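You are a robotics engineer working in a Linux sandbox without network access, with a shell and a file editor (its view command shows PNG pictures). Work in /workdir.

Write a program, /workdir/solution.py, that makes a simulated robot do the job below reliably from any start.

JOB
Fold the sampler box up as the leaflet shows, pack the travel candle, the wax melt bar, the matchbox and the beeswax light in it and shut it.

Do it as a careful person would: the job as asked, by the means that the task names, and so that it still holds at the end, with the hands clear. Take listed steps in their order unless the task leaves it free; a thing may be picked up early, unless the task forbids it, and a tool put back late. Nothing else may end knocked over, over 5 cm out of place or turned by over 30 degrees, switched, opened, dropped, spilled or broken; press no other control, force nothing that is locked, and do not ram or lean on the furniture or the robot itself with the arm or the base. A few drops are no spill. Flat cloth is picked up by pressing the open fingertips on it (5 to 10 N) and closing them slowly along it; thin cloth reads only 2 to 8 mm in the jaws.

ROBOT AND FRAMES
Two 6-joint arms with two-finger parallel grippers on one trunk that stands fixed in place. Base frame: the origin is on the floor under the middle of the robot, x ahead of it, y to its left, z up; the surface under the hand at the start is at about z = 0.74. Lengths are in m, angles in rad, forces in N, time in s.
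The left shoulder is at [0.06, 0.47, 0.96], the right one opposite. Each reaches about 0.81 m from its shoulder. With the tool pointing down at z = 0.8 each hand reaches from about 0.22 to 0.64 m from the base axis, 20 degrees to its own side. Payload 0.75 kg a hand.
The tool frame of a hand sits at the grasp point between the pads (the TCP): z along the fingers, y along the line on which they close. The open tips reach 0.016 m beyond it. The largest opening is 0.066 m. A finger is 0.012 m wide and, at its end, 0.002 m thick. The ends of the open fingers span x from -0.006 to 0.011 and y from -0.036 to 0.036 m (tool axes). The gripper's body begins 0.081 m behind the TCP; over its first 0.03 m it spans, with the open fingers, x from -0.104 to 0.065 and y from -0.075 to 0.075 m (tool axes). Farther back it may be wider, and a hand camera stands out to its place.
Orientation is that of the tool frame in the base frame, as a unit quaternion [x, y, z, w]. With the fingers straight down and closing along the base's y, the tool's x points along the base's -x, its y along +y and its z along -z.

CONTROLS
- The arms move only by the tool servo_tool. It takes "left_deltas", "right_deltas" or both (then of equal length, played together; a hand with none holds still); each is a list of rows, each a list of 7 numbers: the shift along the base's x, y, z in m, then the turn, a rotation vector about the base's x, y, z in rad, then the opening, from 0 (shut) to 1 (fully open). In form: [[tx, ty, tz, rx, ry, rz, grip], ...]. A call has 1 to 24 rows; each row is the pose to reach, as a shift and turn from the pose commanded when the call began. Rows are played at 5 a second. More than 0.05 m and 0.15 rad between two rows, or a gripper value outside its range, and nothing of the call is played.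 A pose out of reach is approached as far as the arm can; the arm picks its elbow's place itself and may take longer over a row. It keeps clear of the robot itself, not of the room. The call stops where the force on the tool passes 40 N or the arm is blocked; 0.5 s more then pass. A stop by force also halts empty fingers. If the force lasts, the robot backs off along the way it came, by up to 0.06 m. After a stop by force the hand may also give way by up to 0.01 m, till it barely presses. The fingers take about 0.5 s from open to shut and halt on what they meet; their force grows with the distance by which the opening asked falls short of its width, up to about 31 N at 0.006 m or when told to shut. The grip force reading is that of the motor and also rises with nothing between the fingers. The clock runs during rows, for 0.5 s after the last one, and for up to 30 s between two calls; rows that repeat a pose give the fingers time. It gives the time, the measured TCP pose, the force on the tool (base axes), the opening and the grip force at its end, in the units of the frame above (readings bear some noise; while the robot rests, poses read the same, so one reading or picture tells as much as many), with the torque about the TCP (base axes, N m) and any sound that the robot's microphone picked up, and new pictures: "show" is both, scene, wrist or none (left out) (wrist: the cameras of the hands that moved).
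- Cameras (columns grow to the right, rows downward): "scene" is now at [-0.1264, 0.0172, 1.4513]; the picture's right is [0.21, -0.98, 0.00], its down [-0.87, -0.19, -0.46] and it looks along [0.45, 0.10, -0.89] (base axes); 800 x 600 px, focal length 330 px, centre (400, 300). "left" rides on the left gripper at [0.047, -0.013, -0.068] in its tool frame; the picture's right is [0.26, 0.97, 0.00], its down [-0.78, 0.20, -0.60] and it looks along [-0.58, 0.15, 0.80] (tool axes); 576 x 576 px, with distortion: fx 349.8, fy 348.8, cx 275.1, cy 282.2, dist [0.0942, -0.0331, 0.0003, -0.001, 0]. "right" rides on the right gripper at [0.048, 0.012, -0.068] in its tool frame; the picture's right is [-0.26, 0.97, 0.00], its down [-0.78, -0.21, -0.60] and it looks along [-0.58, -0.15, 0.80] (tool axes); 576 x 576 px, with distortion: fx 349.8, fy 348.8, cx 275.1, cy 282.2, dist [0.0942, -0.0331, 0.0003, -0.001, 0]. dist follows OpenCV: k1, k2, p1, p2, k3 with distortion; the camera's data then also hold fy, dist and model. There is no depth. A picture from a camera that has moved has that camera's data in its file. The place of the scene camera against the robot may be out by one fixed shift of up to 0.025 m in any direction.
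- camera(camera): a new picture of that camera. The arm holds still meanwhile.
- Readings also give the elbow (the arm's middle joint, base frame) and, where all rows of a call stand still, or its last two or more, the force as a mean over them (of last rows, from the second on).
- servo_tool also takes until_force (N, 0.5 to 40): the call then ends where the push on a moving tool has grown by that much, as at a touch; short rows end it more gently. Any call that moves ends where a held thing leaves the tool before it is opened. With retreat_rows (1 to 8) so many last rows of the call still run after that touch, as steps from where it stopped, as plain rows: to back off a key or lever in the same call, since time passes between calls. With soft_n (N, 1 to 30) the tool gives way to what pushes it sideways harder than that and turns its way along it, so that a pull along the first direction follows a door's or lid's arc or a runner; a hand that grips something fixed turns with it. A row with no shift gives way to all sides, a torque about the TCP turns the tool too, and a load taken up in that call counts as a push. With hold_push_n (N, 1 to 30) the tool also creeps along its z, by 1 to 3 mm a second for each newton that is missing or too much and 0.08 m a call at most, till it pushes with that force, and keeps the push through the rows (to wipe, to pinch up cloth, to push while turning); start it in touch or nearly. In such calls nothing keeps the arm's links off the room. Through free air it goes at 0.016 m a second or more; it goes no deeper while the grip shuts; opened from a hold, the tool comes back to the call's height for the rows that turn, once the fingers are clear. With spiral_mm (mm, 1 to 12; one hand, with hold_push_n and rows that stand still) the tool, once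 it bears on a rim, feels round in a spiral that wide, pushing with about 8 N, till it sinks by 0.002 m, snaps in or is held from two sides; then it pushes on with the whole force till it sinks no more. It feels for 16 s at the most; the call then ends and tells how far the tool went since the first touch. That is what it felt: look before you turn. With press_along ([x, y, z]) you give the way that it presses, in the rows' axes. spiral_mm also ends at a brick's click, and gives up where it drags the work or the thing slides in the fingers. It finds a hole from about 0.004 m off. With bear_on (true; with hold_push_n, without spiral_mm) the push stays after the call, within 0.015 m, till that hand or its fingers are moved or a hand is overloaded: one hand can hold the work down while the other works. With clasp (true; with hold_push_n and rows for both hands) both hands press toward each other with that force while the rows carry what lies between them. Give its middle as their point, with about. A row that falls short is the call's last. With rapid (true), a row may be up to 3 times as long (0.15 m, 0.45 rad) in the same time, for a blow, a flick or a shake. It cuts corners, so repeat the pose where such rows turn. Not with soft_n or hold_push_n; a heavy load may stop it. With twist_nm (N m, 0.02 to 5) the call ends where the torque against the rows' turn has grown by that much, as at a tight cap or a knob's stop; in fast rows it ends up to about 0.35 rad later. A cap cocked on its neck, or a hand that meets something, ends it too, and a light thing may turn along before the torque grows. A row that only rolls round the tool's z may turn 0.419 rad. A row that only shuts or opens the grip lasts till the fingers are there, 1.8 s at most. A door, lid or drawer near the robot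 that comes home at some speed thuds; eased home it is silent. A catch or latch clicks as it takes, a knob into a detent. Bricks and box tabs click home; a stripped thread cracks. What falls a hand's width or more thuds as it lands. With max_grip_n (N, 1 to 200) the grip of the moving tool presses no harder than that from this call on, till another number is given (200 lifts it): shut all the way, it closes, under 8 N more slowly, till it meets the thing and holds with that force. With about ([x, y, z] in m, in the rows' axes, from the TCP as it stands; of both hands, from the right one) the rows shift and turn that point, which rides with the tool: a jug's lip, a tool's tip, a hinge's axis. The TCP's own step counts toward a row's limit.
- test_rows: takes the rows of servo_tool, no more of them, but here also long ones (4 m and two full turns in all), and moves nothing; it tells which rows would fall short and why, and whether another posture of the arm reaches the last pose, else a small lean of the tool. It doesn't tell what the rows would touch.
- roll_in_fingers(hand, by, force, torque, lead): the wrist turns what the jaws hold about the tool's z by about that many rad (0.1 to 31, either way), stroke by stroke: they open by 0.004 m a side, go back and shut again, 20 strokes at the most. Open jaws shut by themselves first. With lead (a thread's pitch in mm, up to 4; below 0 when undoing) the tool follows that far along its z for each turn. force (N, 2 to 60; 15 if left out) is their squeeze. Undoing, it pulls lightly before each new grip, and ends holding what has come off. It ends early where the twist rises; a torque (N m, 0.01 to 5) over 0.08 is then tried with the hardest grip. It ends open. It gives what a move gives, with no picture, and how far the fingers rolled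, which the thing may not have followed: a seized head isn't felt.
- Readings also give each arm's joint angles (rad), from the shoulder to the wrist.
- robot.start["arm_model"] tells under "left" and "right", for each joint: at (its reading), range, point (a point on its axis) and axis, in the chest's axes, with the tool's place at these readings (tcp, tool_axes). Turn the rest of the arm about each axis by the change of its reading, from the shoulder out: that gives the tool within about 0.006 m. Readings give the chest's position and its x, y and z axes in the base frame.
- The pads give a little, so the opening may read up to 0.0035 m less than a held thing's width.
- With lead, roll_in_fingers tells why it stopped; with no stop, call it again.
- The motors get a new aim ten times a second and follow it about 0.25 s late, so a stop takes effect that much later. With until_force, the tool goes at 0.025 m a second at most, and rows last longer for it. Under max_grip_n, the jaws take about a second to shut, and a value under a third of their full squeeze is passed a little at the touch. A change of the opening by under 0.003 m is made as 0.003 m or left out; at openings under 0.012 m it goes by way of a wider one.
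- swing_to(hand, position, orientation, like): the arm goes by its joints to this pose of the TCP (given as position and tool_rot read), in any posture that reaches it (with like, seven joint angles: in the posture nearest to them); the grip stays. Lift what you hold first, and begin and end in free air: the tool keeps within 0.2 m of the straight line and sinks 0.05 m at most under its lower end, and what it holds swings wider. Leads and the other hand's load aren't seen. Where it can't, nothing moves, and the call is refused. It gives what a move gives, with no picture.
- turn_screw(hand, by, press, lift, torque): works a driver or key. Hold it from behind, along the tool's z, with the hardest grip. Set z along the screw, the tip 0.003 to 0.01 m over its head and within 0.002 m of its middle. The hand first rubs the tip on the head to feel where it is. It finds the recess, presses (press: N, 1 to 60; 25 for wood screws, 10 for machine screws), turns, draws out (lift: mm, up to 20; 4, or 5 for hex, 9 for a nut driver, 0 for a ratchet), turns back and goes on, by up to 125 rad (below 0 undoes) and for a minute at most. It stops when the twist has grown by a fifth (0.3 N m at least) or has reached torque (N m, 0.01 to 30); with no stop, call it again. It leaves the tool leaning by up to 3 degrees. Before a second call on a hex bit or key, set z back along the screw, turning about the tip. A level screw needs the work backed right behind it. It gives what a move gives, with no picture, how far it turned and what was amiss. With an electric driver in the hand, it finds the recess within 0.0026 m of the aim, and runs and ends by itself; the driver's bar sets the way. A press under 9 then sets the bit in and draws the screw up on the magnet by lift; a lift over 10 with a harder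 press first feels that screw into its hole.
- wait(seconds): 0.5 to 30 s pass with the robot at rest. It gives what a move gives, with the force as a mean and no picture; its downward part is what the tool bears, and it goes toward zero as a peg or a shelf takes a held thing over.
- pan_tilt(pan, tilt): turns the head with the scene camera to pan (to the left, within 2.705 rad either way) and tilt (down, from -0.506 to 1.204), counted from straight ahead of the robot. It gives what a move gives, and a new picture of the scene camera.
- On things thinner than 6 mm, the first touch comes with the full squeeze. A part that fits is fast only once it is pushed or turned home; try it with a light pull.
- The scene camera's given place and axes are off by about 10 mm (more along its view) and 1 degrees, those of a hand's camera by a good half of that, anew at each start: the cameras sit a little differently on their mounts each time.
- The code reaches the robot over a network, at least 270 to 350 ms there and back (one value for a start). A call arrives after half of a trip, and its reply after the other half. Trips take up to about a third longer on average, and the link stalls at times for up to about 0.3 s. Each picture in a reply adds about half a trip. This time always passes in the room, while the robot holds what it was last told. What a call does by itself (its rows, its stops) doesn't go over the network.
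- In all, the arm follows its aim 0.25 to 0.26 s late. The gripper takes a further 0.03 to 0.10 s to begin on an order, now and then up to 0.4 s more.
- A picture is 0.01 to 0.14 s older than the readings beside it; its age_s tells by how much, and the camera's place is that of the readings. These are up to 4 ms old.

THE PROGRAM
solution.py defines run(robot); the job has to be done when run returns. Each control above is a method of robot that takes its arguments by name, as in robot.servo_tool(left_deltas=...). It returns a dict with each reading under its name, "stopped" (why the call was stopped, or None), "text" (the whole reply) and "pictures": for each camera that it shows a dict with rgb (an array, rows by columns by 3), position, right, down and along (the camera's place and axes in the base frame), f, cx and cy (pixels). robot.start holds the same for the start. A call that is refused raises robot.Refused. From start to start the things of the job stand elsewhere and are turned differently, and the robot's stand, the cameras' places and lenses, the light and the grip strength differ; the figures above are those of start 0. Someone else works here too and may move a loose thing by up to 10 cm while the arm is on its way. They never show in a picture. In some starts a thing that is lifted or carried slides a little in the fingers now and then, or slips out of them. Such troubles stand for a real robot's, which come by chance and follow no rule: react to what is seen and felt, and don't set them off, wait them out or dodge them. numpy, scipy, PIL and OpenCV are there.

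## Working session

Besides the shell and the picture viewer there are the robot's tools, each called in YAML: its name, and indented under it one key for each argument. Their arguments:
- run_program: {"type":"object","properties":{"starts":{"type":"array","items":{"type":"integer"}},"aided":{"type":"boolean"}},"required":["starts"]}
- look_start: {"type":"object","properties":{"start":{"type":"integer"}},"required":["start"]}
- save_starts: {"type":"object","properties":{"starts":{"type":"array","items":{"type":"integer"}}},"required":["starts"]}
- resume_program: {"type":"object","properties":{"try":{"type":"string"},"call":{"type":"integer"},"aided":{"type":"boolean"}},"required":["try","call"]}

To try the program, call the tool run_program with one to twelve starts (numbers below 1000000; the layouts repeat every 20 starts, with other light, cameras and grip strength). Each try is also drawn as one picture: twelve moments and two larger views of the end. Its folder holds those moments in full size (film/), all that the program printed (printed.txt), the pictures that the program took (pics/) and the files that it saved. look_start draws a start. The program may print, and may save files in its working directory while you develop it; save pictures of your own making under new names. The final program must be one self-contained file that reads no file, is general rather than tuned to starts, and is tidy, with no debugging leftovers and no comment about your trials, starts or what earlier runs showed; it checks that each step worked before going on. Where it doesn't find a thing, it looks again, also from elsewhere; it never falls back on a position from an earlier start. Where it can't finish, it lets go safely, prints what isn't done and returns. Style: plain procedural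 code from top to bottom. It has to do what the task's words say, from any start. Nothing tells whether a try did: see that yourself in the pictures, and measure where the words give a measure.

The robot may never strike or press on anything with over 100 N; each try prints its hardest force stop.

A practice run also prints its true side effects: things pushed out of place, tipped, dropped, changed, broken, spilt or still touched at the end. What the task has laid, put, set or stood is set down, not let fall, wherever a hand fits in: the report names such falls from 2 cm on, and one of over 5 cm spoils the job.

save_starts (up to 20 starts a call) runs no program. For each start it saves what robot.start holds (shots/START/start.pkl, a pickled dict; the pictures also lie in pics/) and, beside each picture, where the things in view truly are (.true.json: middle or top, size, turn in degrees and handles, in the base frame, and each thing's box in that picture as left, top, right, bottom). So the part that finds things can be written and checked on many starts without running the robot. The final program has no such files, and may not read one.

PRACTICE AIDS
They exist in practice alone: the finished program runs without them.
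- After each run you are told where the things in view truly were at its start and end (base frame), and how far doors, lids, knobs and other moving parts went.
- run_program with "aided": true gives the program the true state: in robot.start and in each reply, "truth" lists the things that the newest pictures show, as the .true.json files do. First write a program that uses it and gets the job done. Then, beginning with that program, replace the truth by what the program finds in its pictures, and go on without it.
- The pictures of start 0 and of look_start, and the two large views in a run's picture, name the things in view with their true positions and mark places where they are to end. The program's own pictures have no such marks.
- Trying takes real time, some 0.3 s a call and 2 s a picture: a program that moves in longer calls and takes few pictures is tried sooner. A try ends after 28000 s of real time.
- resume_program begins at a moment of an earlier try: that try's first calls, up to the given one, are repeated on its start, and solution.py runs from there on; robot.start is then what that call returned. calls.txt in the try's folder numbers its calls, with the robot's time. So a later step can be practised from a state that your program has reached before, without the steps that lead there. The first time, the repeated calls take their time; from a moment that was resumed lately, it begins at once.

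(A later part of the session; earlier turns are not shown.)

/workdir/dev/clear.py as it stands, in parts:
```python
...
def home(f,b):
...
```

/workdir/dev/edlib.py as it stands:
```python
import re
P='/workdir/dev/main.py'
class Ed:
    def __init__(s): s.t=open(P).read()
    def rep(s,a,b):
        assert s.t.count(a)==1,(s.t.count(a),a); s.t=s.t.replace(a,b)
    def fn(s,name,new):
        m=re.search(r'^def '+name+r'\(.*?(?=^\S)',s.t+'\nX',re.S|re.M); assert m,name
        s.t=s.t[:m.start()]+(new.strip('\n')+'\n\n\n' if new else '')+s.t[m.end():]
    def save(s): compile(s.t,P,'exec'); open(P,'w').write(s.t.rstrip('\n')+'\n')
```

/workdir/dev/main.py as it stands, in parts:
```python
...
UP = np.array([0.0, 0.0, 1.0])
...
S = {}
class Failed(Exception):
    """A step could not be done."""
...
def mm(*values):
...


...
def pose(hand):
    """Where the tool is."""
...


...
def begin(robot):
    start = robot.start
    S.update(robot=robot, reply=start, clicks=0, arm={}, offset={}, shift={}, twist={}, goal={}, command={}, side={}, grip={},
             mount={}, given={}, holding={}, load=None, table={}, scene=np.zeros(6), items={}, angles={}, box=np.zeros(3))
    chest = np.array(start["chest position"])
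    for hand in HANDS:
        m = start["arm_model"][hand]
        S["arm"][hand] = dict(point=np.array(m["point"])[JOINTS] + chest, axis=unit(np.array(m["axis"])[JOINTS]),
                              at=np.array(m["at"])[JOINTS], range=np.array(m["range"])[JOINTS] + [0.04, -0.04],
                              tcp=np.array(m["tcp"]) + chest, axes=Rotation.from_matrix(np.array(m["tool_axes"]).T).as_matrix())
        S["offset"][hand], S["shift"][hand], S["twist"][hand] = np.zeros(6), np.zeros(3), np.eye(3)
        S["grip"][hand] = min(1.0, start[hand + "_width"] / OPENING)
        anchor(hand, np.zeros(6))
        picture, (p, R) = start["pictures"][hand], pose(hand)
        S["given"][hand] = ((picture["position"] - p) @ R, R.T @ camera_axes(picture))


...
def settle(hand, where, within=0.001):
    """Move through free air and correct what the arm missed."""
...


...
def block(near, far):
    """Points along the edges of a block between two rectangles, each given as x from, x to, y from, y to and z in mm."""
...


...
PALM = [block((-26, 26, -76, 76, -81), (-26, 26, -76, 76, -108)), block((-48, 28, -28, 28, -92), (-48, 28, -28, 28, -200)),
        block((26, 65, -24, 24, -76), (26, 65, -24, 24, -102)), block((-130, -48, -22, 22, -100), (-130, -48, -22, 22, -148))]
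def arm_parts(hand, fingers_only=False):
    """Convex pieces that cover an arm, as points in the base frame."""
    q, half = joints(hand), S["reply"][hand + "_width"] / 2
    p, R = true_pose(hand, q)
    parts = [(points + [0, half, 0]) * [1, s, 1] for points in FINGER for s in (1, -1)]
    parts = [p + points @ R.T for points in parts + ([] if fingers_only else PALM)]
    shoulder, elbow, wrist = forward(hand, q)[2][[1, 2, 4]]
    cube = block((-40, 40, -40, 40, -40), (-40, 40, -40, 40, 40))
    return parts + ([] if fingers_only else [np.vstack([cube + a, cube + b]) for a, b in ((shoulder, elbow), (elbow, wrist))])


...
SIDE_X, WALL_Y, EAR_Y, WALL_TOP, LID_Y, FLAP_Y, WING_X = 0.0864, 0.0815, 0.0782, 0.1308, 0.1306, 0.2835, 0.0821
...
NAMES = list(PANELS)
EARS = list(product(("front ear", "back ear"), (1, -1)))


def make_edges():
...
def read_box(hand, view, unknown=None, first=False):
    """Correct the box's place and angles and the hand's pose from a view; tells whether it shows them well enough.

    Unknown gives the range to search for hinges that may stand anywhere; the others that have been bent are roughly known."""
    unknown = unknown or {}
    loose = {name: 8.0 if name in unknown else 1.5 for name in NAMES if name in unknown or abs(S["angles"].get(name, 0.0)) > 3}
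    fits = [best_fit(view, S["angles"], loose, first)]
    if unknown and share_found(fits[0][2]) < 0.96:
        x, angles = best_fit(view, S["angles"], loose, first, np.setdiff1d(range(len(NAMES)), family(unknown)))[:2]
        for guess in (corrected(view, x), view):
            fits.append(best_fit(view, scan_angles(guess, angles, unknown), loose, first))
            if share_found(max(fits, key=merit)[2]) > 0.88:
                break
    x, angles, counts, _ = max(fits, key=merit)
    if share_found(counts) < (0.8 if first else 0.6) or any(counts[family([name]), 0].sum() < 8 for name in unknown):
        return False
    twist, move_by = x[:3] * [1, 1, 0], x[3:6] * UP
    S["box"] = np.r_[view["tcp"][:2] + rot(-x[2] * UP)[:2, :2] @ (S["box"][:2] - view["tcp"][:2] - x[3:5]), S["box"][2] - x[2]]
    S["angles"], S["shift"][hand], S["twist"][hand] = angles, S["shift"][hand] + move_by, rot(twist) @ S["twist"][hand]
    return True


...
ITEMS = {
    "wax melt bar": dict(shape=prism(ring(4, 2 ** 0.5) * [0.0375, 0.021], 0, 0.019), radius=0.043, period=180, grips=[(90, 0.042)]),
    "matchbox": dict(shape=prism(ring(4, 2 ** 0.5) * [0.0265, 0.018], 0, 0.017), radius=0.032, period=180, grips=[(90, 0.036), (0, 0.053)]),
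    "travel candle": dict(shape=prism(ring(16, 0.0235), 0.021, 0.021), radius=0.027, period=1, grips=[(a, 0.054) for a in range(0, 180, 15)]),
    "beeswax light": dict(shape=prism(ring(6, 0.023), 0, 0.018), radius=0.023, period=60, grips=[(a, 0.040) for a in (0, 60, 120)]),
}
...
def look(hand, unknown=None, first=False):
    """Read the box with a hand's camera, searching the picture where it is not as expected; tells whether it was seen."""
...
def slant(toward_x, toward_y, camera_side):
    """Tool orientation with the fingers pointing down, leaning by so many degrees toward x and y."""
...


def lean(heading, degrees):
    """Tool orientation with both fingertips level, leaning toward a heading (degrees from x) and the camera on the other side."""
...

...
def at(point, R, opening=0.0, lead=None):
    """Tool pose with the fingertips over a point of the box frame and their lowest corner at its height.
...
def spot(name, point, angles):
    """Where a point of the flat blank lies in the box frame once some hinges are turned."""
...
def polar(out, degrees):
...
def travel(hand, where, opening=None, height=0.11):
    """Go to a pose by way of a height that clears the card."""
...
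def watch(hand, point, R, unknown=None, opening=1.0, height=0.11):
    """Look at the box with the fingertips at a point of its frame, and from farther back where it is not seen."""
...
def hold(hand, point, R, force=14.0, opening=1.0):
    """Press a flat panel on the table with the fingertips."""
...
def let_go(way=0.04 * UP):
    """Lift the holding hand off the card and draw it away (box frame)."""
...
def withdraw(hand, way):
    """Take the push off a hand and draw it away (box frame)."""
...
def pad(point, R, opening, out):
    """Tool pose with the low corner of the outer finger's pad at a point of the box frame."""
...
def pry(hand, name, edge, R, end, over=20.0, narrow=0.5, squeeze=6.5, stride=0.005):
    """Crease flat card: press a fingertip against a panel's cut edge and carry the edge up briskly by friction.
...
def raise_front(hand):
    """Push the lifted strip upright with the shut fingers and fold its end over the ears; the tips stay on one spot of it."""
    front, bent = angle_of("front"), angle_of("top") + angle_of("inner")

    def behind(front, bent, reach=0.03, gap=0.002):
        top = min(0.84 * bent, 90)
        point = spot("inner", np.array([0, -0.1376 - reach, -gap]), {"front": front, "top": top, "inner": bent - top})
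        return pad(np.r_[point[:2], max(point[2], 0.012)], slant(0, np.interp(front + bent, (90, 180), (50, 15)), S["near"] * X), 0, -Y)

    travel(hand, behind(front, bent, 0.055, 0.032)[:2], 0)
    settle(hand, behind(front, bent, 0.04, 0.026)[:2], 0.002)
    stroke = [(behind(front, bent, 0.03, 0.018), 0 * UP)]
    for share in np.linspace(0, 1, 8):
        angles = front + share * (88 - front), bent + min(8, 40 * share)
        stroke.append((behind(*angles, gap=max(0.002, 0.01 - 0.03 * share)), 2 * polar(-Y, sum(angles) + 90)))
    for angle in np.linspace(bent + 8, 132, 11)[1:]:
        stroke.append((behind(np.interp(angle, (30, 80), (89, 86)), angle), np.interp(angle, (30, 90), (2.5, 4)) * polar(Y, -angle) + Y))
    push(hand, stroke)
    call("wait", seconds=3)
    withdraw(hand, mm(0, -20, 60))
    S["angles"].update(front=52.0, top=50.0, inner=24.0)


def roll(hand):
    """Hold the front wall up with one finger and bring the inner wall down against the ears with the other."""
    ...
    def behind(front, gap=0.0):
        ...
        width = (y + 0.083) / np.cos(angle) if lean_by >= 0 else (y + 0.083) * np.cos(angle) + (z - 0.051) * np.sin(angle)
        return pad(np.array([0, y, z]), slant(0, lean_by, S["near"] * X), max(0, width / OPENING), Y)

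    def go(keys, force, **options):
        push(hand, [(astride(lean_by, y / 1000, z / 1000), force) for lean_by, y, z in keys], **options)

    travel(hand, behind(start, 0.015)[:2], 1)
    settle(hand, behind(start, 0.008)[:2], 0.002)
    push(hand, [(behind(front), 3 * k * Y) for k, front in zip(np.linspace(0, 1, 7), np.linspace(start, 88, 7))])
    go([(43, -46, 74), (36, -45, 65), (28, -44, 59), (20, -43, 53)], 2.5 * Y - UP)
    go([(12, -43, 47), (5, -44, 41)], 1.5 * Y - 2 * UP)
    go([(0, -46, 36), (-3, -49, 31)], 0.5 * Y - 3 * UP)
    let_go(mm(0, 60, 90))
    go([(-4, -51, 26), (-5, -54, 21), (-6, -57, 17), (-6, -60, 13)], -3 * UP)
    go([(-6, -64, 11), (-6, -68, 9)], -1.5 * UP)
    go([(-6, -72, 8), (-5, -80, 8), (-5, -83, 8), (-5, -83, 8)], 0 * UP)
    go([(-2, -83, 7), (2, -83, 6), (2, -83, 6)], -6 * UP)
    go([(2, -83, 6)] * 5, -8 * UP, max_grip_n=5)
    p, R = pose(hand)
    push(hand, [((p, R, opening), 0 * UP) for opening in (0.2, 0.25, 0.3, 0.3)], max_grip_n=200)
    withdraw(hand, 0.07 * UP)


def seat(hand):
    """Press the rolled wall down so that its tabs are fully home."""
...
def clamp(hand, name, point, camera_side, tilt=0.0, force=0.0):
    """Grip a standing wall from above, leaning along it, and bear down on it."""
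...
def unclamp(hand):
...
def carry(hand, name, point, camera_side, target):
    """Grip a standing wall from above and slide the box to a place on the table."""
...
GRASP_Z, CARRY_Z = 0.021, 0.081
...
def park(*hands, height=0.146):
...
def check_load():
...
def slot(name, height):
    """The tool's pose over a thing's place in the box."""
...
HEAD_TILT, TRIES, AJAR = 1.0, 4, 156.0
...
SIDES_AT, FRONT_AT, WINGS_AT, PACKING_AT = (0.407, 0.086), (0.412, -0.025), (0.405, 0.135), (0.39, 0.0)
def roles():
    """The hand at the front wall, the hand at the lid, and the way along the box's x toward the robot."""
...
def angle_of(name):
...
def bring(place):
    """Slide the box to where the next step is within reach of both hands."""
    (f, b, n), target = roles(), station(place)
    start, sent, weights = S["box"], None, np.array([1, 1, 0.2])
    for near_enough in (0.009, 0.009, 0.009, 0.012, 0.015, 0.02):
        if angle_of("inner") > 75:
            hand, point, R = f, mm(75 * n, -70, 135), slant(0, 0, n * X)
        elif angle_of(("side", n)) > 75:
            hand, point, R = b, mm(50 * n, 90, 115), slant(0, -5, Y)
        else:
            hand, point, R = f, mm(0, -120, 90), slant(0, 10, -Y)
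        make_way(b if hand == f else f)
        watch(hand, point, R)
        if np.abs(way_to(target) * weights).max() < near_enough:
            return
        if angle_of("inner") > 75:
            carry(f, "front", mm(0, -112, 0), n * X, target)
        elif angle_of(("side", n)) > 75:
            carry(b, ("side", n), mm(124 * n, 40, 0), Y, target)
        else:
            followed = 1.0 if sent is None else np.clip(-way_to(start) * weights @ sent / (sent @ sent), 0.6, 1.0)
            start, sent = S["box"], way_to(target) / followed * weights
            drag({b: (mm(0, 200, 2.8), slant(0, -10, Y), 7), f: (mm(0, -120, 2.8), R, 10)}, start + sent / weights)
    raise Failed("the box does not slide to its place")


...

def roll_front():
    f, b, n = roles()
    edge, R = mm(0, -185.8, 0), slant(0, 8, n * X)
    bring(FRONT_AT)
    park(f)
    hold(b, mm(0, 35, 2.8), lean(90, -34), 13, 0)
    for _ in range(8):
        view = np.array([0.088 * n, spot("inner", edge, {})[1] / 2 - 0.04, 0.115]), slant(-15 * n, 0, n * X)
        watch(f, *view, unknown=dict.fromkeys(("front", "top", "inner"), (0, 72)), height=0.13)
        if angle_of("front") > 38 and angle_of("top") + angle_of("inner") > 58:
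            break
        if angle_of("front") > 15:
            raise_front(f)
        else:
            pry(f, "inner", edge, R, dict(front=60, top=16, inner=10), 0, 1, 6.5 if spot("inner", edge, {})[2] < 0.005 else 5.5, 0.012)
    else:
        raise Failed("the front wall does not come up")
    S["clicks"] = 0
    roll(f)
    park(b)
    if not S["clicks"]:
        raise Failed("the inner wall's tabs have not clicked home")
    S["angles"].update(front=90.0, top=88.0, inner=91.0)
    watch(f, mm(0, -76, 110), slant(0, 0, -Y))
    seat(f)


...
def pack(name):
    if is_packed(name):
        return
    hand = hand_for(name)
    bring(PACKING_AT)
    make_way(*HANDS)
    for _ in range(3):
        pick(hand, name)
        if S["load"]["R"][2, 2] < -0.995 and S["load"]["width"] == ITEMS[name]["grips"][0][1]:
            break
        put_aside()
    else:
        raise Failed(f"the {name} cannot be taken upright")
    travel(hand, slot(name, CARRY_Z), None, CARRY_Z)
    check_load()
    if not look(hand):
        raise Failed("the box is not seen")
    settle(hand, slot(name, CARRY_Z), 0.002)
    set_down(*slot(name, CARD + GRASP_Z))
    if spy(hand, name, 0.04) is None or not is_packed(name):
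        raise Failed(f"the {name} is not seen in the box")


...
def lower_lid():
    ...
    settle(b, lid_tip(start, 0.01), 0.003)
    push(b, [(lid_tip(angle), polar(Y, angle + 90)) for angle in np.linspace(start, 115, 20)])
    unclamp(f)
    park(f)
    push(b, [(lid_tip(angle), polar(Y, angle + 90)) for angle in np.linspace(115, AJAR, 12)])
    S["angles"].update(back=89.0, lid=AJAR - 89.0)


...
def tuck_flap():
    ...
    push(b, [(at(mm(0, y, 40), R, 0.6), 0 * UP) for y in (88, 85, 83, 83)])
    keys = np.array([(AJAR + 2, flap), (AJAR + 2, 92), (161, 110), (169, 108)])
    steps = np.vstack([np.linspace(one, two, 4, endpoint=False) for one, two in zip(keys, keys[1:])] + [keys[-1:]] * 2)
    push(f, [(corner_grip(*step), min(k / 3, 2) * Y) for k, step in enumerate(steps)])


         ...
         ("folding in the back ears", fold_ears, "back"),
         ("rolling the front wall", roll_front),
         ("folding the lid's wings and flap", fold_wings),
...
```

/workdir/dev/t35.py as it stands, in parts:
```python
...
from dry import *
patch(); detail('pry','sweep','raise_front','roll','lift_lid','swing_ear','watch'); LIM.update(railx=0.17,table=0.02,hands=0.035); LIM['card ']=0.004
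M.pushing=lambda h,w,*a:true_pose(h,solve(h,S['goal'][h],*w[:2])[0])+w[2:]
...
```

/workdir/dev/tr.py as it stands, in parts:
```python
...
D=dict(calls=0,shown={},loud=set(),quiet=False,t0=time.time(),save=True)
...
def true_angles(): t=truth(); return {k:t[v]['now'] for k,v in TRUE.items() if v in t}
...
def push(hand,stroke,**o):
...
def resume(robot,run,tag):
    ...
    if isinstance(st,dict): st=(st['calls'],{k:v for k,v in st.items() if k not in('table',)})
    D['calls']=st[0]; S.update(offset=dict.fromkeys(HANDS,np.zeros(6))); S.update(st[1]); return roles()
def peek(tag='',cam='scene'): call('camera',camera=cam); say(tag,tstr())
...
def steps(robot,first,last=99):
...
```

```bash
cd /workdir/dev; cat > e4.py <<'EOF'
from edlib import *
e=Ed()
# held thing hides the view
e.rep('''    parts = [p + points @ R.T for points in parts + ([] if fingers_only else PALM)]
''','''    if S["load"] and S["load"]["hand"] == hand:
        long, wide = 1000 * ITEMS[S["load"]["name"]]["radius"], 500 * S["load"]["width"]
        parts.append(block((-long, long, -wide, wide, -2), (-long, long, -wide, wide, 21)))
    parts = [p + points @ R.T for points in parts + ([] if fingers_only else PALM)]
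''')
e.rep('''    travel(hand, slot(name, CARRY_Z), None, CARRY_Z)
    check_load()
    if not look(hand):
        raise Failed("the box is not seen")
    settle(hand, slot(name, CARRY_Z), 0.002)
''','''    watch(hand, mm(20 * S["near"], 0, 100), slant(0, 0, S["near"] * X), opening=None, height=CARRY_Z)
    check_load()
    settle(hand, slot(name, CARRY_Z), 0.002)
''')
# locked walls
e.rep('''    loose = {name: 8.0 if name in unknown else 1.5 for name in NAMES if name in unknown or abs(S["angles"].get(name, 0.0)) > 3}
''','''    bent = [name for name, angle in S["angles"].items() if abs(angle) > 3 and not (S["locked"] and name in LOCKED)]
    loose = {name: 8.0 if name in unknown else 1.5 for name in NAMES if name in unknown or name in bent}
''')
e.rep('''EARS = list(product(("front ear", "back ear"), (1, -1)))
''','''EARS = list(product(("front ear", "back ear"), (1, -1)))
LOCKED = {"front": 89.4, "top": 84.0, "inner": 95.5, ("side", 1): 89.0, ("side", -1): 89.0, ("front ear", 1): 89.6, ("front ear", -1): 89.6}
''')
e.rep('load=None, table={},','load=None, locked=False, table={},')
e.rep('''        if angle_of("inner") > 75:
            hand, point''','''        if S["locked"]:
            hand, point''')
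e.rep('''        if angle_of("inner") > 75:
            carry(''','''        if S["locked"]:
            carry(''')
# front wall
e.rep('''        angles = front + share * (88 - front), bent + min(8, 40 * share)
        stroke.append((behind(*angles, gap=max(0.002, 0.01 - 0.03 * share)), 2 * polar(-Y, sum(angles) + 90)))
    for angle in np.linspace(bent + 8, 132, 11)[1:]:
        stroke.append((behind(np.interp(angle, (30, 80), (89, 86)), angle), np.interp(angle, (30, 90), (2.5, 4)) * polar(Y, -angle) + Y))
''','''        angles = front + share * (86 - front), bent + min(8, 40 * share)
        stroke.append((behind(*angles, gap=max(0.002, 0.01 - 0.03 * share)), polar(-Y, sum(angles) + 90)))
    for angle in np.linspace(bent + 8, 130, 11)[1:]:
        stroke.append((behind(np.interp(angle, (70, 100), (85, 87)), angle), 0.5 * Y - np.interp(angle, (30, 80, 130), (1, 4, 3)) * UP))
''')
e.rep('''    push(hand, [(behind(front), 3 * k * Y) for k, front in zip(np.linspace(0, 1, 7), np.linspace(start, 88, 7))])
    go([(43, -46, 74), (36, -45, 65), (28, -44, 59), (20, -43, 53)], 2.5 * Y - UP)
    go([(12, -43, 47), (5, -44, 41)], 1.5 * Y - 2 * UP)
    go([(0, -46, 36), (-3, -49, 31)], 0.5 * Y - 3 * UP)
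    let_go(mm(0, 60, 90))
    go([(-4, -51, 26), (-5, -54, 21), (-6, -57, 17), (-6, -60, 13)], -3 * UP)
    go([(-6, -64, 11), (-6, -68, 9)], -1.5 * UP)
    go([(-6, -72, 8), (-5, -80, 8), (-5, -83, 8), (-5, -83, 8)], 0 * UP)
    go([(-2, -83, 7), (2, -83, 6), (2, -83, 6)], -6 * UP)
    go([(2, -83, 6)] * 5, -8 * UP, max_grip_n=5)
    p, R = pose(hand)
    push(hand, [((p, R, opening), 0 * UP) for opening in (0.2, 0.25, 0.3, 0.3)], max_grip_n=200)
    withdraw(hand, 0.07 * UP)
''','''    push(hand, [(behind(front), k * Y) for k, front in zip(np.linspace(0, 1, 7), np.linspace(start, 87, 7))])
    go([(43, -46, 74), (36, -45, 65), (28, -44, 59), (20, -43, 53)], 0.5 * Y - UP)
    go([(12, -43, 47), (5, -44, 41)], 0.5 * Y - 2 * UP)
    go([(0, -46, 36), (-3, -49, 31)], 0.5 * Y - 3 * UP)
    let_go(mm(0, 60, 90))
    go([(-4, -51, 27), (-5, -54, 23), (-6, -57, 20), (-6, -60, 17)], -2 * UP)
    go([(-6, -64, 16), (-6, -68, 15)], -0.5 * UP)
    go([(-6, -72, 15), (-5, -80, 15)] + [(-5, -83, 15)] * 6, 0 * UP)
    go([(-2, -83, 13), (2, -83, 11), (2, -83, 11)], -6 * UP)
    go([(2, -83, 11)] * 5, -8 * UP, max_grip_n=5)
    p, R = pose(hand)
    push(hand, [((p, R, opening), 0 * UP) for opening in (0.2, 0.3, 0.5, 0.75, 1, 1)], max_grip_n=200)
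    withdraw(hand, 0.08 * UP)
    S["angles"].update(LOCKED)
''')
e.fn('roll_front','''
def see_front():
    """Look at the strip of the front wall from above the box's near side."""
    f, b, n = roles()
    point = np.array([0.088 * n, spot("inner", mm(0, -185.8, 0), {})[1] / 2 - 0.04, 0.115])
    watch(f, point, slant(-15 * n, 0, n * X), unknown=dict.fromkeys(("front", "top", "inner"), (0, 72)), height=0.13)


def roll_front():
    f, b, n = roles()
    if angle_of("front") > 80:
        return
    bring(FRONT_AT)
    park(f)
    hold(b, mm(0, 35, 2.8), lean(90, -34), 13, 0)
    for _ in range(8):
        see_front()
        if angle_of("front") > 38 and angle_of("top") + angle_of("inner") > 58:
            roll(f)
            park(b)
            return
        if angle_of("front") > 15:
            raise_front(f)
        else:
            edge, R = mm(0, -185.8, 0), slant(0, 8, n * X)
            pry(f, "inner", edge, R, dict(front=60, top=16, inner=10), 0, 1, 6.5 if spot("inner", edge, {})[2] < 0.005 else 5.5, 0.012)
    raise Failed("the front wall does not come up")


def lock_front():
    """Roll the front wall and press its tabs into their slots till they click."""
    f, b, n = roles()
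    roll_front()
    for _ in range(3):
        S["locked"] = S["clicks"] > 0
        if S["locked"]:
            watch(f, mm(75 * n, -70, 135), slant(0, 0, n * X))
        else:
            see_front()
        if angle_of("front") < 80:
            raise Failed("the front wall has sprung open")
        seat(f)
        if S["clicks"]:
            S["locked"] = True
            S["angles"].update(LOCKED)
            return
        clamp(f, "front", mm(0, -103, 0), n * X)
        unclamp(f)
    raise Failed("the inner wall's tabs have not clicked home")
''')
e.rep('("rolling the front wall", roll_front)','("rolling the front wall", lock_front)')
# lid
e.rep('np.linspace(start, 115, 20)','np.linspace(start, 128, 22)')
e.rep('np.linspace(115, AJAR, 12)','np.linspace(128, AJAR, 8)')
e.rep('''    S["angles"].update(back=89.0, lid=AJAR - 89.0)
''','''    S["angles"].update({"back": 89.5, "lid": AJAR - 92, ("back ear", 1): 89.5, ("back ear", -1): 89.5})
''')
e.rep('''    keys = np.array([(AJAR + 2, flap), (AJAR + 2, 92), (161, 110), (169, 108)])
''','''    S["angles"]["lid"] = AJAR + 2 - angle_of("back")
    if not look(f):
        raise Failed("the box is not seen")
    keys = np.array([(AJAR + 2, flap), (AJAR + 2, 92), (161, 110), (169, 108)])
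''')
e.rep('min(k / 3, 2) * Y','min(k / 6, 0.8) * Y')
e.save()
EOF
python e4.py; sed -i "s/S.update(offset=dict.fromkeys(HANDS,np.zeros(6))); S.update(st\[1\])/S.update(offset=dict.fromkeys(HANDS,np.zeros(6)),locked=st[1]['angles'].get('inner',0)>85); S.update(st[1]); S['angles'].update(LOCKED if S['locked'] else {})/" tr.py; grep -n "locked" tr.py | cut -c1-100
cd ..; cat > solution.py <<'EOF'
import sys; sys.path.insert(0,'/workdir/dev')
from tr import *
@guarded
def run(robot):
    f,b,n=resume(robot,'097_start12','262'); D.update(loud={'raise_front','go','roll'},chunk=4,force=34,print=True); M.TRIES=2
    print(steps(robot,8,9)); peek(); print(true_angles())
EOF
```

```text
89:    D['calls']=st[0]; S.update(offset=dict.fromkeys(HANDS,np.zeros(6)),locked=st[1]['angles'].get
```

resume_program:
  try: "097_start12"
  call: 262
  aided: true

```text
start 12: the program ran to its end; ended at 882 s after 151 calls; force stops 0; side effects: none; picture: runs/100_start12/film.png
truly, at the start (base frame, m): sampler box middle [0.407, 0.041, 0.741], turned -4.0 degrees; travel candle middle [0.35, -0.4, 0.75], turned -133.0 degrees; sampler box inside top [0.407, 0.042, 0.743], turned -4.0 degrees; wax melt bar middle [0.498, -0.362, 0.749], turned 61.0 degrees; matchbox middle [0.311, -0.269, 0.748], turned -139.0 degrees; beeswax light middle [0.536, 0.482, 0.749], turned 92.0 degrees; sampler box left side middle [0.296, 0.049, 0.741], turned to 0.0 degrees (shut 90.0, open 0.0); sampler box left back ear middle [0.304, 0.154, 0.741], turned to 0.0 degrees (shut 90.0, open 0.0); sampler box back wall middle [0.415, 0.147, 0.741], turned to -0.0 degrees (shut 90.0, open 0.0); sampler box left front ear middle [0.289, -0.059, 0.741], turned to -0.0 degrees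 (shut 90.0, open 0.0); sampler box front wall middle [0.399, -0.065, 0.741], turned to -0.0 degrees (shut 90.0, open 0.0); sampler box left lid wing middle [0.321, 0.258, 0.741], turned to 0.0 degrees (shut 90.0, open 0.0); sampler box lid middle [0.422, 0.247, 0.741], turned to 0.0 degrees (shut 90.0, open 0.0); sampler box right side middle [0.518, 0.033, 0.741], turned to 0.0 degrees (shut 90.0, open 0.0); sampler box right back ear middle [0.525, 0.138, 0.741], turned to 0.0 degrees (shut 90.0, open 0.0); sampler box wall top middle [0.397, -0.093, 0.741], turned to -0.0 degrees (shut 90.0, open 0.0)
truly, at the end (base frame, m): sampler box middle [0.412, 0.016, 0.741], turned 0.0 degrees; travel candle middle [0.35, -0.4, 0.75], turned -133.0 degrees; sampler box inside top [0.412, 0.018, 0.743], turned 0.0 degrees; wax melt bar middle [0.498, -0.362, 0.749], turned 61.0 degrees; matchbox middle [0.434, -0.45, 0.748], turned -177.0 degrees; beeswax light middle [0.536, 0.482, 0.749], turned 92.0 degrees; sampler box left front ear middle [0.353, -0.066, 0.769], turned to 83.4 degrees (shut 90.0, open 0.0); sampler box inner wall middle [0.413, -0.075, 0.797], turned to 70.5 degrees (shut 90.0, open 0.0); sampler box left side middle [0.324, 0.016, 0.766], turned to 84.9 degrees (shut 90.0, open 0.0); sampler box wall top middle [0.413, -0.096, 0.784], turned to 33.2 degrees (shut 90.0, open 0.0); sampler box front wall middle [0.413, -0.081, 0.761], turned to 51.9 degrees (shut 90.0, open 0.0); sampler box lid flap middle [0.412, 0.32, 0.742], turned to 0.3 degrees (shut 90.0, open 0.0); sampler box lid middle [0.412, 0.223, 0.741], turned to -0.0 degrees (shut 90.0, open 0.0); sampler box left lid wing middle [0.311, 0.226, 0.742], turned to 0.3 degrees (shut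 90.0, open 0.0); sampler box right lid wing middle [0.513, 0.227, 0.742], turned to 0.4 degrees (shut 90.0, open 0.0); sampler box left back ear middle [0.35, 0.099, 0.768], turned to 79.7 degrees (shut 90.0, open 0.0)
truly, parts that move: sampler box left side turns from 90 (shut) to 0 (open) degrees: 0 at the start, 0 to 146.7 on the way, 84.9 at the end; sampler box left back ear turns from 90 (shut) to 0 (open) degrees: 0 at the start, -27.9 to 140.2 on the way, 79.7 at the end; sampler box back wall turns from 90 (shut) to 0 (open) degrees: -0 at the start, -1.5 to 0.6 on the way, -0 at the end; sampler box left front ear turns from 90 (shut) to 0 (open) degrees: -0 at the start, -27.9 to 138.9 on the way, 83.4 at the end; sampler box front wall turns from 90 (shut) to 0 (open) degrees: -0 at the start, -2.3 to 91.4 on the way, 51.9 at the end; sampler box left lid wing turns from 90 (shut) to 0 (open) degrees: 0 at the start, 0 to 0.4 on the way, 0.3 at the end; sampler box lid turns from 90 (shut) to 0 (open) degrees: 0 at the start, -0.4 to 1.2 on the way, -0 at the end; sampler box right side turns from 90 (shut) to 0 (open) degrees: 0 at the start, 0 to 145.2 on the way, 84.1 at the end
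p=33 inner=70 side+=84 fear+=88 side-=85 fear-=84
#344 roll r tip=(-6 -86 3) miss=(0 -1 -1) F=(3 4 -1) w=66 T:front=52
#349 look r 0.86 r=(0 0 -1) d=(2 8 -3) front=45/52 top=67/33 inner=40/70   !fear-=89/83
lock front: the front wall has sprung open
#349 lock front: the front wall has sprung open
#353 find_box 0.94 (411 13 1) 
#353 spy bar (498 -364) err (0 -2) -1
#353 spy matchbox (435 -454) err (1 -4) -3
#353 spy candle (351 -402) err (1 -2) -0
#353 spy light (535 485) err (-1 3) -26
#355 look l 0.92 r=(-0 0 1) d=(1 -1 -0)    !front=43/52 !inner=41/70
#363 look l 0.95 r=(0 0 1) d=(-2 3 0)  T:fear-=82 box=(413 20 0 0)  !front=44/51 !inner=41/70
#367 look l 0.99 r=(0 -0 -0) d=(-1 0 -0)    !front=44/51 !top=66/33 !inner=41/70
#374 look r 0.92 r=(0 -0 -0) d=(2 2 2) front=47/51 top=57/33 inner=48/70  
#378 roll r tip=(-5 -76 60) miss=(1 -1 -1) F=(-0 -3 -4) w=66 T:front=65 side-=82 fear-=85
#380 roll r tip=(-4 -63 65) miss=(2 -2 -0) F=(-5 -8 3) w=66 T:front=86 fear-=89
#382 go r tip=(-4 -64 45) miss=(2 -2 1) F=(-6 -8 1) w=42 
#384 go r tip=(-4 -63 40) miss=(3 -0 4) F=(-6 -8 3) w=39 T:front=87 top=35 inner=82
#386 go r tip=(-5 -64 36) miss=(3 2 9) F=(-6 -8 6) w=36 T:inner=93
#388 STOP stopped in row 5 (right hand): the held thing left the tool; the comma
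#389 STOP stopped in row 1 (right hand): the held thing left the tool; the comma
#391 go r tip=(-5 -74 15) miss=(1 0 -0) F=(-0 1 6) w=25 T:front=89 top=49 inner=111 side+=87 side-=87 box=(412 17 0 0)
#393 go r tip=(-5 -76 13) miss=(-0 1 -2) F=(8 11 -1) w=17 T:top=50 inner=115
#395 go r tip=(-6 -84 12) miss=(-1 1 -3) F=(6 8 -1) w=8 T:top=58 inner=121
#397 go r tip=(-6 -84 13) miss=(-1 1 -3) F=(6 7 0) w=8 T: box=(411 14 1 0)
#399 go r tip=(-6 -84 11) miss=(2 3 10) F=(5 5 7) w=8 T: box=(411 14 4 0) tilt=3
#401 go r tip=(-7 -86 2) miss=(2 3 4) F=(-3 -2 9) w=9 T:top=60 box=(410 12 1 0)
#403 go r tip=(-7 -86 2) miss=(2 3 4) F=(-3 -1 10) w=9 T:inner=119
#405 roll r tip=(-4 -83 4) miss=(3 3 2) F=(2 2 -3) w=50 T:front=57 top=33 inner=71 side+=84 side-=85 fear-=84 box=(412 16 1 0)
#407 roll r tip=(-4 -84 5) miss=(4 2 3) F=(3 3 -3) w=66 T:front=52
#412 look r 0.88 r=(-1 0 -1) d=(0 7 1) front=50/52 top=33/33 inner=71/70   !fear-=89/83
lock front: the front wall has sprung open
#412 lock front: the front wall has sprung open
False
#413  
{'front': 51.9, 'top': 33.2, 'inner': 70.5, 'lid': -0.0, 'flap': 0.3, ('wing', 1): 0.4, ('side', -1): 84.9, ('front ear', -1): 83.4, ('back ear', -1): 79.7, ('wing', -1): 0.3}
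#413 saved z
```

```bash
cd /workdir; head -32 runs/100_start12/printed.txt | cut -c1-170; uptime; ps aux --sort=-%cpu | head -4 | cut -c1-150; python dev/mont.py 100_start12 2 0.8 fit0374r fit0349r
```

```text
#262 == lock_front t=580 real=676
#264 look l 0.98 r=(0 -0 0) d=(0 1 1)  T:side+=84 bear+=87 side-=85 fear-=82 bear-=81 box=(412 18 1 0) 
#268 look l 0.99 r=(0 -0 -0) d=(-1 -0 -1)  T:fear+=87 
#275 look r 0.88 r=(-0 0 -0) d=(1 -0 -0) front=0/0 top=0/-0 inner=0  
#285 look r 0.89 r=(-0 0 0) d=(1 -1 1) front=0/0 top=4/5 inner=0/-1  
#294 look r 0.86 r=(-0 -0 0) d=(1 -1 1) front=28/27 top=0/10 inner=13/2 T:side-=83 box=(410 21 0 0) 
#298 raise_front r tip=(-6 -135 67) miss=(-0 -2 -3) F=(-1 -2 -4) w=0 T:front=46 top=13
#300 raise_front r tip=(-6 -91 85) miss=(1 -3 -2) F=(-4 -6 2) w=0 T:front=77 top=16 inner=4 fear-=87
#302 raise_front r tip=(-4 -65 76) miss=(3 -3 3) F=(-7 -8 4) w=0 T:front=91 top=27 inner=11 fear+=99 fear-=96
#304 raise_front r tip=(-3 -52 57) miss=(4 -2 11) F=(-8 -11 10) w=0 T:top=47 inner=45
#306 raise_front r tip=(-4 -50 39) miss=(4 3 8) F=(3 4 8) w=0 T:front=88 inner=84 fear+=89 fear-=89
#310 look r 0.91 r=(-1 -0 0) d=(-1 2 -1) front=49/50 top=31/23 inner=42/49 T:fear+=88 side-=85 fear-=83 
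#316 roll r tip=(-5 -75 60) miss=(1 -1 -1) F=(-1 -3 -4) w=66 T:front=66 side-=83 fear-=85
#318 roll r tip=(-4 -64 64) miss=(2 -2 -0) F=(-5 -7 3) w=66 T:front=85 fear-=89
#320 go r tip=(-5 -62 47) miss=(1 0 3) F=(-5 -7 2) w=42 T:front=90 top=32 inner=64 fear+=91 fear-=92
#322 go r tip=(-6 -63 42) miss=(2 1 5) F=(-7 -8 4) w=39 T:top=38 inner=76 fear+=93 fear-=94
#324 go r tip=(-5 -64 37) miss=(3 2 10) F=(-6 -9 8) w=35 T:inner=90
#327 go r tip=(-5 -67 30) miss=(1 7 15) F=(-0 2 14) w=27 T:top=43 inner=108 side+=86 fear+=91 side-=86 fear-=91
#328 STOP stopped in row 3 (right hand): the held thing left the tool; the comma
#330 go r tip=(-3 -75 21) miss=(2 2 6) F=(5 7 1) w=19 T:top=46 inner=118 side+=87 fear+=90 side-=88 fear-=90
#332 go r tip=(-5 -82 16) miss=(0 3 1) F=(7 8 -0) w=8 T:top=57 inner=122 box=(409 16 1 0)
#334 go r tip=(-5 -82 16) miss=(0 3 1) F=(5 4 -1) w=8 
#336 go r tip=(-4 -83 15) miss=(4 5 14) F=(4 4 10) w=8 T:top=59 box=(409 16 4 0) tilt=3
#338 go r tip=(-6 -84 5) miss=(4 5 7) F=(4 5 8) w=9 T:inner=119 box=(409 13 2 0) tilt=1
#340 go r tip=(-6 -85 4) miss=(3 4 6) F=(4 5 8) w=9 T:top=61 box=(409 13 2 0) tilt=1
#342 roll r tip=(-6 -86 3) miss=(1 -1 -1) F=(7 7 -3) w=49 T:front=56 top=33 inner=70 side+=84 fear+=88 side-=85 fear-=84
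#344 roll r tip=(-6 -86 3) miss=(0 -1 -1) F=(3 4 -1) w=66 T:front=52
#349 look r 0.86 r=(0 0 -1) d=(2 8 -3) front=45/52 top=67/33 inner=40/70   !fear-=89/83
lock front: the front wall has sprung open
#349 lock front: the front wall has sprung open
#353 find_box 0.94 (411 13 1) 
#353 spy bar (498 -364) err (0 -2) -1
 01:10:09 up 13:29,  0 users,  load average: 0.05, 0.06, 0.02
USER       PID %CPU %MEM    VSZ   RSS TTY      STAT START   TIME COMMAND
root         1  0.2  0.3  65996 14108 ?        S<Ll Dec25   2:03 /process_api --firecracker-init --addr 0.0.0.0:2024 --max-ws-buffer-size 32768 --bloc
root     11785  0.1  0.0      0     0 ?        I    00:29   0:04 [kdamond.0]
```

View /workdir/pics/m.png

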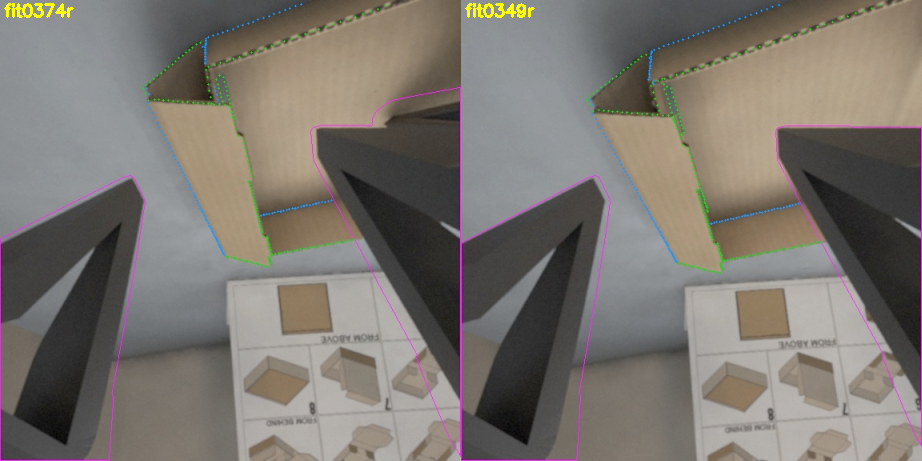

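```bash
cd /workdir/dev; cp main.py main_v5.py; cat > e5.py <<'EOF'
from edlib import *
e=Ed()
e.fn('roll','''
def roll(outer, inner):
    """Stand the front wall up and pin its top down with one hand, fold the inner wall down with the other, and press the tabs home."""
    start, R = angle_of("front"), lean(90, -34)

    def outside(front, gap=0.0, opening=0.35, below=0.011):
        point = spot("front", np.array([0, below - WALL_TOP, -gap]), {"front": front})
        return pad(point, slant(0, 50, S["near"] * X), opening, -Y)

    def inside(bent, gap=0.0, lower=0.0):
        top = np.interp(bent, (150, 165), (85, 68))
        point = spot("inner", np.array([0, -0.1676, -gap]), {"front": 89, "top": top, "inner": bent - top})
        return at(point - (0.0055 + lower) * UP, R, 1, -Y)

    travel(outer, outside(start, 0.015, 1)[:2], 1)
    settle(outer, outside(start, 0.008, 1)[:2], 0.002)
    stroke = [(outside(start + k * (88 - start), 0, 1), k * Y) for k in np.linspace(0, 1, 7)]
    stroke += [(outside(88, 0, opening), Y) for opening in np.linspace(1, 0.35, 9)]
    stroke += [(outside(88, below=0.011 + 0.009 * min(k, 1)), 0.5 * Y - 4 * k * UP) for k in (0, 0.3, 0.6, 1, 1.3, 1.3)]
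    push(outer, stroke)
    let_go(0.06 * UP)
    pinned = outside(88, below=0.02)
    S["holding"] = {outer: (pinned, 5)}
    travel(inner, inside(95, 0.012), 1, 0.06)
    push(inner, [(inside(bent), 0.5 * polar(Y, -bent)) for bent in np.linspace(95, 150, 8)])
    S["holding"] = {outer: (pinned, -1)}
    push(inner, [(inside(bent), -force * Y) for bent, force in ((150, 1), (150, 1), (158, 1), (166, 1.5), (174, 2), (180, 2.5), (180, 3), (180, 3))])
    for force in (5, 10):
        S["holding"] = {outer: (pinned, force)}
        push(inner, [(inside(180, 0, 0.003), -2.5 * Y)] * 4)
    withdraw(inner, mm(0, 50, 60))
    S["holding"] = {}
    withdraw(outer, mm(0, -35, 45))
    S["angles"].update(LOCKED)
''')
e.rep('roll(f)','roll(f, b)')
e.save()
EOF
python e5.py; timeout 500 python t35.py 8 9 2>&1 | tail -12 | cut -c1-260
```

```text
    roll_front()
    ~~~~~~~~~~^^
  File "/workdir/dev/main.py", line 1604, in roll_front
    roll(f, b)
    ~~~~^^^^^^
  File "/workdir/dev/dry.py", line 104, in w
    summary('   ..',False); r=old(*a,**k); summary(f'   {name} {a[0][0]} {a[1] if len(a)>1 and isinstance(a[1],(str,tuple)) else ""}',False); return r
                              ~~~^^^^^^^^
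  File "/workdir/dev/dry.py", line 66, in w
    def w(*a,**k): r=old(*a,**k); fn(*a,**k); return r
                                  ~~^^^^^^^^
TypeError: patch.<locals>.<lambda>() takes 1 positional argument but 2 were given
```

```bash
cd /workdir/dev; sed -n 71,110p dry.py | cut -c1-240
```

```text
    after('pry',lambda h,name,edge,R,end,*a:S['angles'].update({k:min(0.45*v,M.angle_of(k)+18) if v>30 else 0.4*v for k,v in end.items()}))
    after('sweep',lambda h,name,edge,R,end,*a:S['angles'].update({name:0.6*end}))
    after('swing_ear',lambda h,name,end:S['angles'].update({name:88}))
    after('raise_front',lambda h:S['angles'].update(front=52,top=50,inner=24))
    after('roll',lambda h:S.update(clicks=2) or S['angles'].update(front=90,top=90,inner=90))
    after('withdraw',lambda h,way:S['angles'].update(back=89,lid=84,flap=92) if abs(way[1]+0.04)<1e-6 else None)
    after('lift_lid',lambda h,*a:S['angles'].update(back=22,lid=10))
def dry(start=2,box=None,check=True):
    r=Rb(); r.start=pickle.load(open(f'/workdir/shots/{start}/start.pkl','rb')); begin(r); t={}
    for cam in ('scene','left','right'): t.update({x['name']:x for x in json.load(open(f'/workdir/shots/{start}/pics/000_{cam}.true.json'))['things']})
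    T=lambda n:np.r_[t[n]['centre'][:2],np.radians(t[n]['yaw'])]
    S.update(box=T('sampler box') if box is None else np.r_[box[:2],np.radians(box[2])],check=check,ncalls=0,nrows=0,items={n:T(n) for n in ITEMS if n in t},things=t); LOG.clear()
    S['near']=1 if np.cos(S['box'][2])<0 else -1
    S['room']=np.ones((341,341)); change=way_to(station(SIDES_AT))
    S["busy"] = M.clearance(footprint(box_parts(), [S["box"] + share * change for share in shares(change)] + [station(FRONT_AT)]))
    step_aside(); LOG.clear()
    return roles()
LIM={'plimt':0.2,'railx':0.2,'hands':0.025,'table':0.03,'card ':0.012,'pitch':0.25,'reach':0.012}
def summary(tag='',always=True):
    worst={}
    for e in LOG:
        for k,v in e.items():
            if k not in worst or v[0]<worst[k][0]: worst[k]=v
    LOG.clear(); s=' '.join(f"{k}={v[0]*(57.3 if k[0]=='p' else 1000):.0f}({v[1]})" for k,v in sorted(worst.items()) if v[0]<LIM[k[:5]])
    if s or always: print(tag,'|',s)
def T(tag,fn,*a,always=True):
    import traceback
    try: fn(*a); summary(tag,always); return True
    except Failed as e: print(tag,'FAILED',e,[f'{t.name}:{t.lineno}' for t in traceback.extract_tb(e.__traceback__)][1:5]); LOG.clear()
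def detail(*names):
    for name in names:
        def mk(name,old):
            def w(*a,**k):
                summary('   ..',False); r=old(*a,**k); summary(f'   {name} {a[0][0]} {a[1] if len(a)>1 and isinstance(a[1],(str,tuple)) else ""}',False); return r
            return w
        setattr(M,name,mk(name,getattr(M,name)))
def short(n): return n if isinstance(n,str) else n[0].replace('front ','f').replace('back ','b')+('+' if n[1]>0 else '-')
def synth(hand,where=None):
    for h in HANDS: S['reply'][h+'_width']=S['grip'][h]*OPENING
    p,R=goal(hand); gp,gR=S['given'][hand]
```

```bash
cd /workdir/dev; sed -i "s/after('roll',lambda h:/after('roll',lambda *h:/" dry.py; sed -i 's/hands=0.035/hands=0.045/' t35.py; timeout 500 python t35.py 8 9 2>&1 | tail -12 | cut -c1-300
cd ..; cat > solution.py <<'EOF'
import sys; sys.path.insert(0,'/workdir/dev')
from tr import *
@guarded
def run(robot):
    f,b,n=resume(robot,'097_start12','262'); D.update(loud={'roll'},chunk=4,force=34,camera='scene',quiet=True); M.TRIES=1
    print(steps(robot,8,9)); peek(); print(true_angles())
EOF
```

```text
   raise_front l  | table l=19(rail 1/2 settle:1102)
   roll l right | hands=3(finger/finger 6/9 push:1140)
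rolling the front wall | 
```

```bash
cd /workdir/dev; python - <<'EOF'
from edlib import *
e=Ed()
e.rep("return at(point - (0.0055 + lower) * UP, R, 1, -Y)","return at(point + mm(0, 4.1, -5.5) - lower * UP, R, 1)")
e.save()
EOF
timeout 500 python t35.py 8 9 2>&1 | tail -12 | cut -c1-300
```

```text
   raise_front l  | table l=19(rail 1/2 settle:1102)
   roll l right | hands=24(finger/finger 6/9 push:1140)
rolling the front wall | 
```

resume_program:
  try: "097_start12"
  call: 262
  aided: true

```text
start 12: the program ran to its end; ended at 796 s after 73 calls; force stops 0; side effects: none; picture: runs/101_start12/film.png
truly, at the start (base frame, m): sampler box middle [0.407, 0.041, 0.741], turned -4.0 degrees; travel candle middle [0.35, -0.4, 0.75], turned -133.0 degrees; sampler box inside top [0.407, 0.042, 0.743], turned -4.0 degrees; wax melt bar middle [0.498, -0.362, 0.749], turned 61.0 degrees; matchbox middle [0.311, -0.269, 0.748], turned -139.0 degrees; beeswax light middle [0.536, 0.482, 0.749], turned 92.0 degrees; sampler box left side middle [0.296, 0.049, 0.741], turned to 0.0 degrees (shut 90.0, open 0.0); sampler box left back ear middle [0.304, 0.154, 0.741], turned to 0.0 degrees (shut 90.0, open 0.0); sampler box back wall middle [0.415, 0.147, 0.741], turned to -0.0 degrees (shut 90.0, open 0.0); sampler box left front ear middle [0.289, -0.059, 0.741], turned to -0.0 degrees (shut 90.0, open 0.0); sampler box front wall middle [0.399, -0.065, 0.741], turned to -0.0 degrees (shut 90.0, open 0.0); sampler box left lid wing middle [0.321, 0.258, 0.741], turned to 0.0 degrees (shut 90.0, open 0.0); sampler box lid middle [0.422, 0.247, 0.741], turned to 0.0 degrees (shut 90.0, open 0.0); sampler box right side middle [0.518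, 0.033, 0.741], turned to 0.0 degrees (shut 90.0, open 0.0); sampler box right back ear middle [0.525, 0.138, 0.741], turned to 0.0 degrees (shut 90.0, open 0.0); sampler box wall top middle [0.397, -0.093, 0.741], turned to -0.0 degrees (shut 90.0, open 0.0)
truly, at the end (base frame, m): sampler box middle [0.411, -0.02, 0.742], turned 0.0 degrees; travel candle middle [0.35, -0.4, 0.75], turned -133.0 degrees; sampler box inside top [0.411, -0.018, 0.743], turned 0.0 degrees; wax melt bar middle [0.498, -0.362, 0.749], turned 61.0 degrees; matchbox middle [0.434, -0.45, 0.748], turned -177.0 degrees; beeswax light middle [0.536, 0.482, 0.749], turned 92.0 degrees; sampler box left side middle [0.322, -0.02, 0.766], turned to 85.1 degrees (shut 90.0, open 0.0); sampler box left front ear middle [0.352, -0.102, 0.768], turned to 83.4 degrees (shut 90.0, open 0.0); sampler box inner wall middle [0.411, -0.113, 0.8], turned to 68.8 degrees (shut 90.0, open 0.0); sampler box lid flap middle [0.408, 0.284, 0.742], turned to 1.2 degrees (shut 90.0, open 0.0); sampler box wall top middle [0.412, -0.133, 0.783], turned to 26.6 degrees (shut 90.0, open 0.0); sampler box front wall middle [0.411, -0.117, 0.761], turned to 51.0 degrees (shut 90.0, open 0.0); sampler box lid middle [0.409, 0.188, 0.741], turned to 0.1 degrees (shut 90.0, open 0.0); sampler box left back ear middle [0.346, 0.07, 0.768], turned to 65.0 degrees (shut 90.0, open 0.0); sampler box right front ear middle [0.471, -0.099, 0.769], turned to 87.4 degrees (shut 90.0, open 0.0); sampler box right lid wing middle [0.51, 0.192, 0.742], turned to 0.4 degrees (shut 90.0, open 0.0)
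truly, parts that move: sampler box left side turns from 90 (shut) to 0 (open) degrees: 0 at the start, 0 to 87.6 on the way, 85.1 at the end; sampler box left back ear turns from 90 (shut) to 0 (open) degrees: 0 at the start, 0 to 80.7 on the way, 65 at the end; sampler box back wall turns from 90 (shut) to 0 (open) degrees: -0 at the start, -2.2 to 0.2 on the way, -1.9 at the end; sampler box left front ear turns from 90 (shut) to 0 (open) degrees: -0 at the start, -0 to 89.8 on the way, 83.4 at the end; sampler box front wall turns from 90 (shut) to 0 (open) degrees: -0 at the start, -0.1 to 90.3 on the way, 51 at the end; sampler box left lid wing turns from 90 (shut) to 0 (open) degrees: 0 at the start, 0 to 0.7 on the way, 0.7 at the end; sampler box lid turns from 90 (shut) to 0 (open) degrees: 0 at the start, -1.3 to 0.1 on the way, 0.1 at the end; sampler box right side turns from 90 (shut) to 0 (open) degrees: 0 at the start, 0 to 87.6 on the way, 87.6 at the end
lock front: the box has moved
False
{'front': 51.0, 'top': 26.6, 'inner': 68.8, 'lid': 0.1, 'flap': 1.2, ('front ear', 1): 87.4, ('wing', 1): 0.4, ('side', -1): 85.1, ('front ear', -1): 83.4, ('back ear', -1): 65.0}
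```

```bash
cd /workdir; cut -c1-160 runs/101_start12/trace.txt | tail -n +5
```

```text
#296 look r 0.90 r=(-0 -0 0) d=(-1 1 -2) front=45/48 top=43/24 inner=32/48 T:side-=85 
#300 roll r tip=(-4 -77 60) miss=(2 -1 -2) F=(-1 -3 -4) w=66 T:front=65 side-=83 fear-=85
#302 roll r tip=(-4 -63 65) miss=(3 -2 -0) F=(-6 -7 3) w=66 T:front=87 fear+=89 fear-=89
#304 roll r tip=(-5 -69 57) miss=(1 -1 -0) F=(2 -1 2) w=45 
#306 roll r tip=(-4 -75 51) miss=(2 -1 2) F=(2 1 4) w=24 T:top=26 inner=50
#308 roll r tip=(-4 -78 43) miss=(5 2 12) F=(-1 -0 12) w=24 T:top=43 inner=74
#310 roll r tip=(-4 -78 42) miss=(6 3 14) F=(-0 3 12) w=24 
#314 roll l tip=(0 -46 36) miss=(1 -1 1) F=(-6 7 2) w=66 T:top=44 inner=81
#316 roll l tip=(1 -58 26) miss=(2 -2 2) F=(-8 9 6) w=66 T:front=88 top=48 inner=98 side+=86 side-=86 box=(411 16 2 0) tilt=1
#318 roll l tip=(3 -62 24) miss=(6 5 0) F=(-6 13 4) w=66 T:inner=105 box=(413 15 2 0) tilt=1
#320 roll l tip=(5 -70 25) miss=(11 8 1) F=(-3 13 5) w=66 T:top=51 inner=114 box=(414 14 2 0) tilt=1
#322 roll l tip=(3 -73 22) miss=(8 3 1) F=(-2 7 2) w=66 T:front=90 inner=120 side+=88 side-=88 box=(414 13 3 0) tilt=2
#324 roll l tip=(2 -75 21) miss=(7 2 0) F=(-4 8 3) w=66 T:inner=116 back=-2 box=(413 12 14 0) tilt=9
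#330 look r 0.52 FAILED r=(0 0 -1) d=(4 1 -3) front=13/51 top=0/27 inner=68/69 T:fear+=87 side-=85 fear-=83 bear-=65 box=(411 -20 1 0)  !fear-=90/83 !bear-=81/6
#330 find_box 0.42 (412 -49 1) 
#330 look r 0.57 FAILED r=(-0 0 0) d=(3 -6 -0) front=69/51 top=55/27 inner=35/69   !fear-=90/83 !bear-=81/65
#332 look r 0.60 FAILED r=(0 0 -0) d=(1 -11 -1) front=3/51 top=85/27 inner=5/69   !fear-=90/83 !bear-=80/65
#332 find_box 0.46 (412 -49 1) 
#332 look r 0.59 FAILED r=(0 0 0) d=(2 -8 -2) front=80/51 top=43/27 inner=39/69   !fear-=89/83 !bear-=80/65
#334 look r 0.56 FAILED r=(0 0 -1) d=(2 5 -2) front=7/51 top=41/27 inner=33/69   !fear-=90/83 !bear-=81/65
#334 find_box 0.44 (412 -49 1) 
#334 look r 0.62 r=(-0 0 0) d=(3 -10 -0) front=75/51 top=66/27 inner=11/69   !fear-=90/83 !bear-=81/65
#334 lock front: the box has moved
#335  
#335 saved z
```

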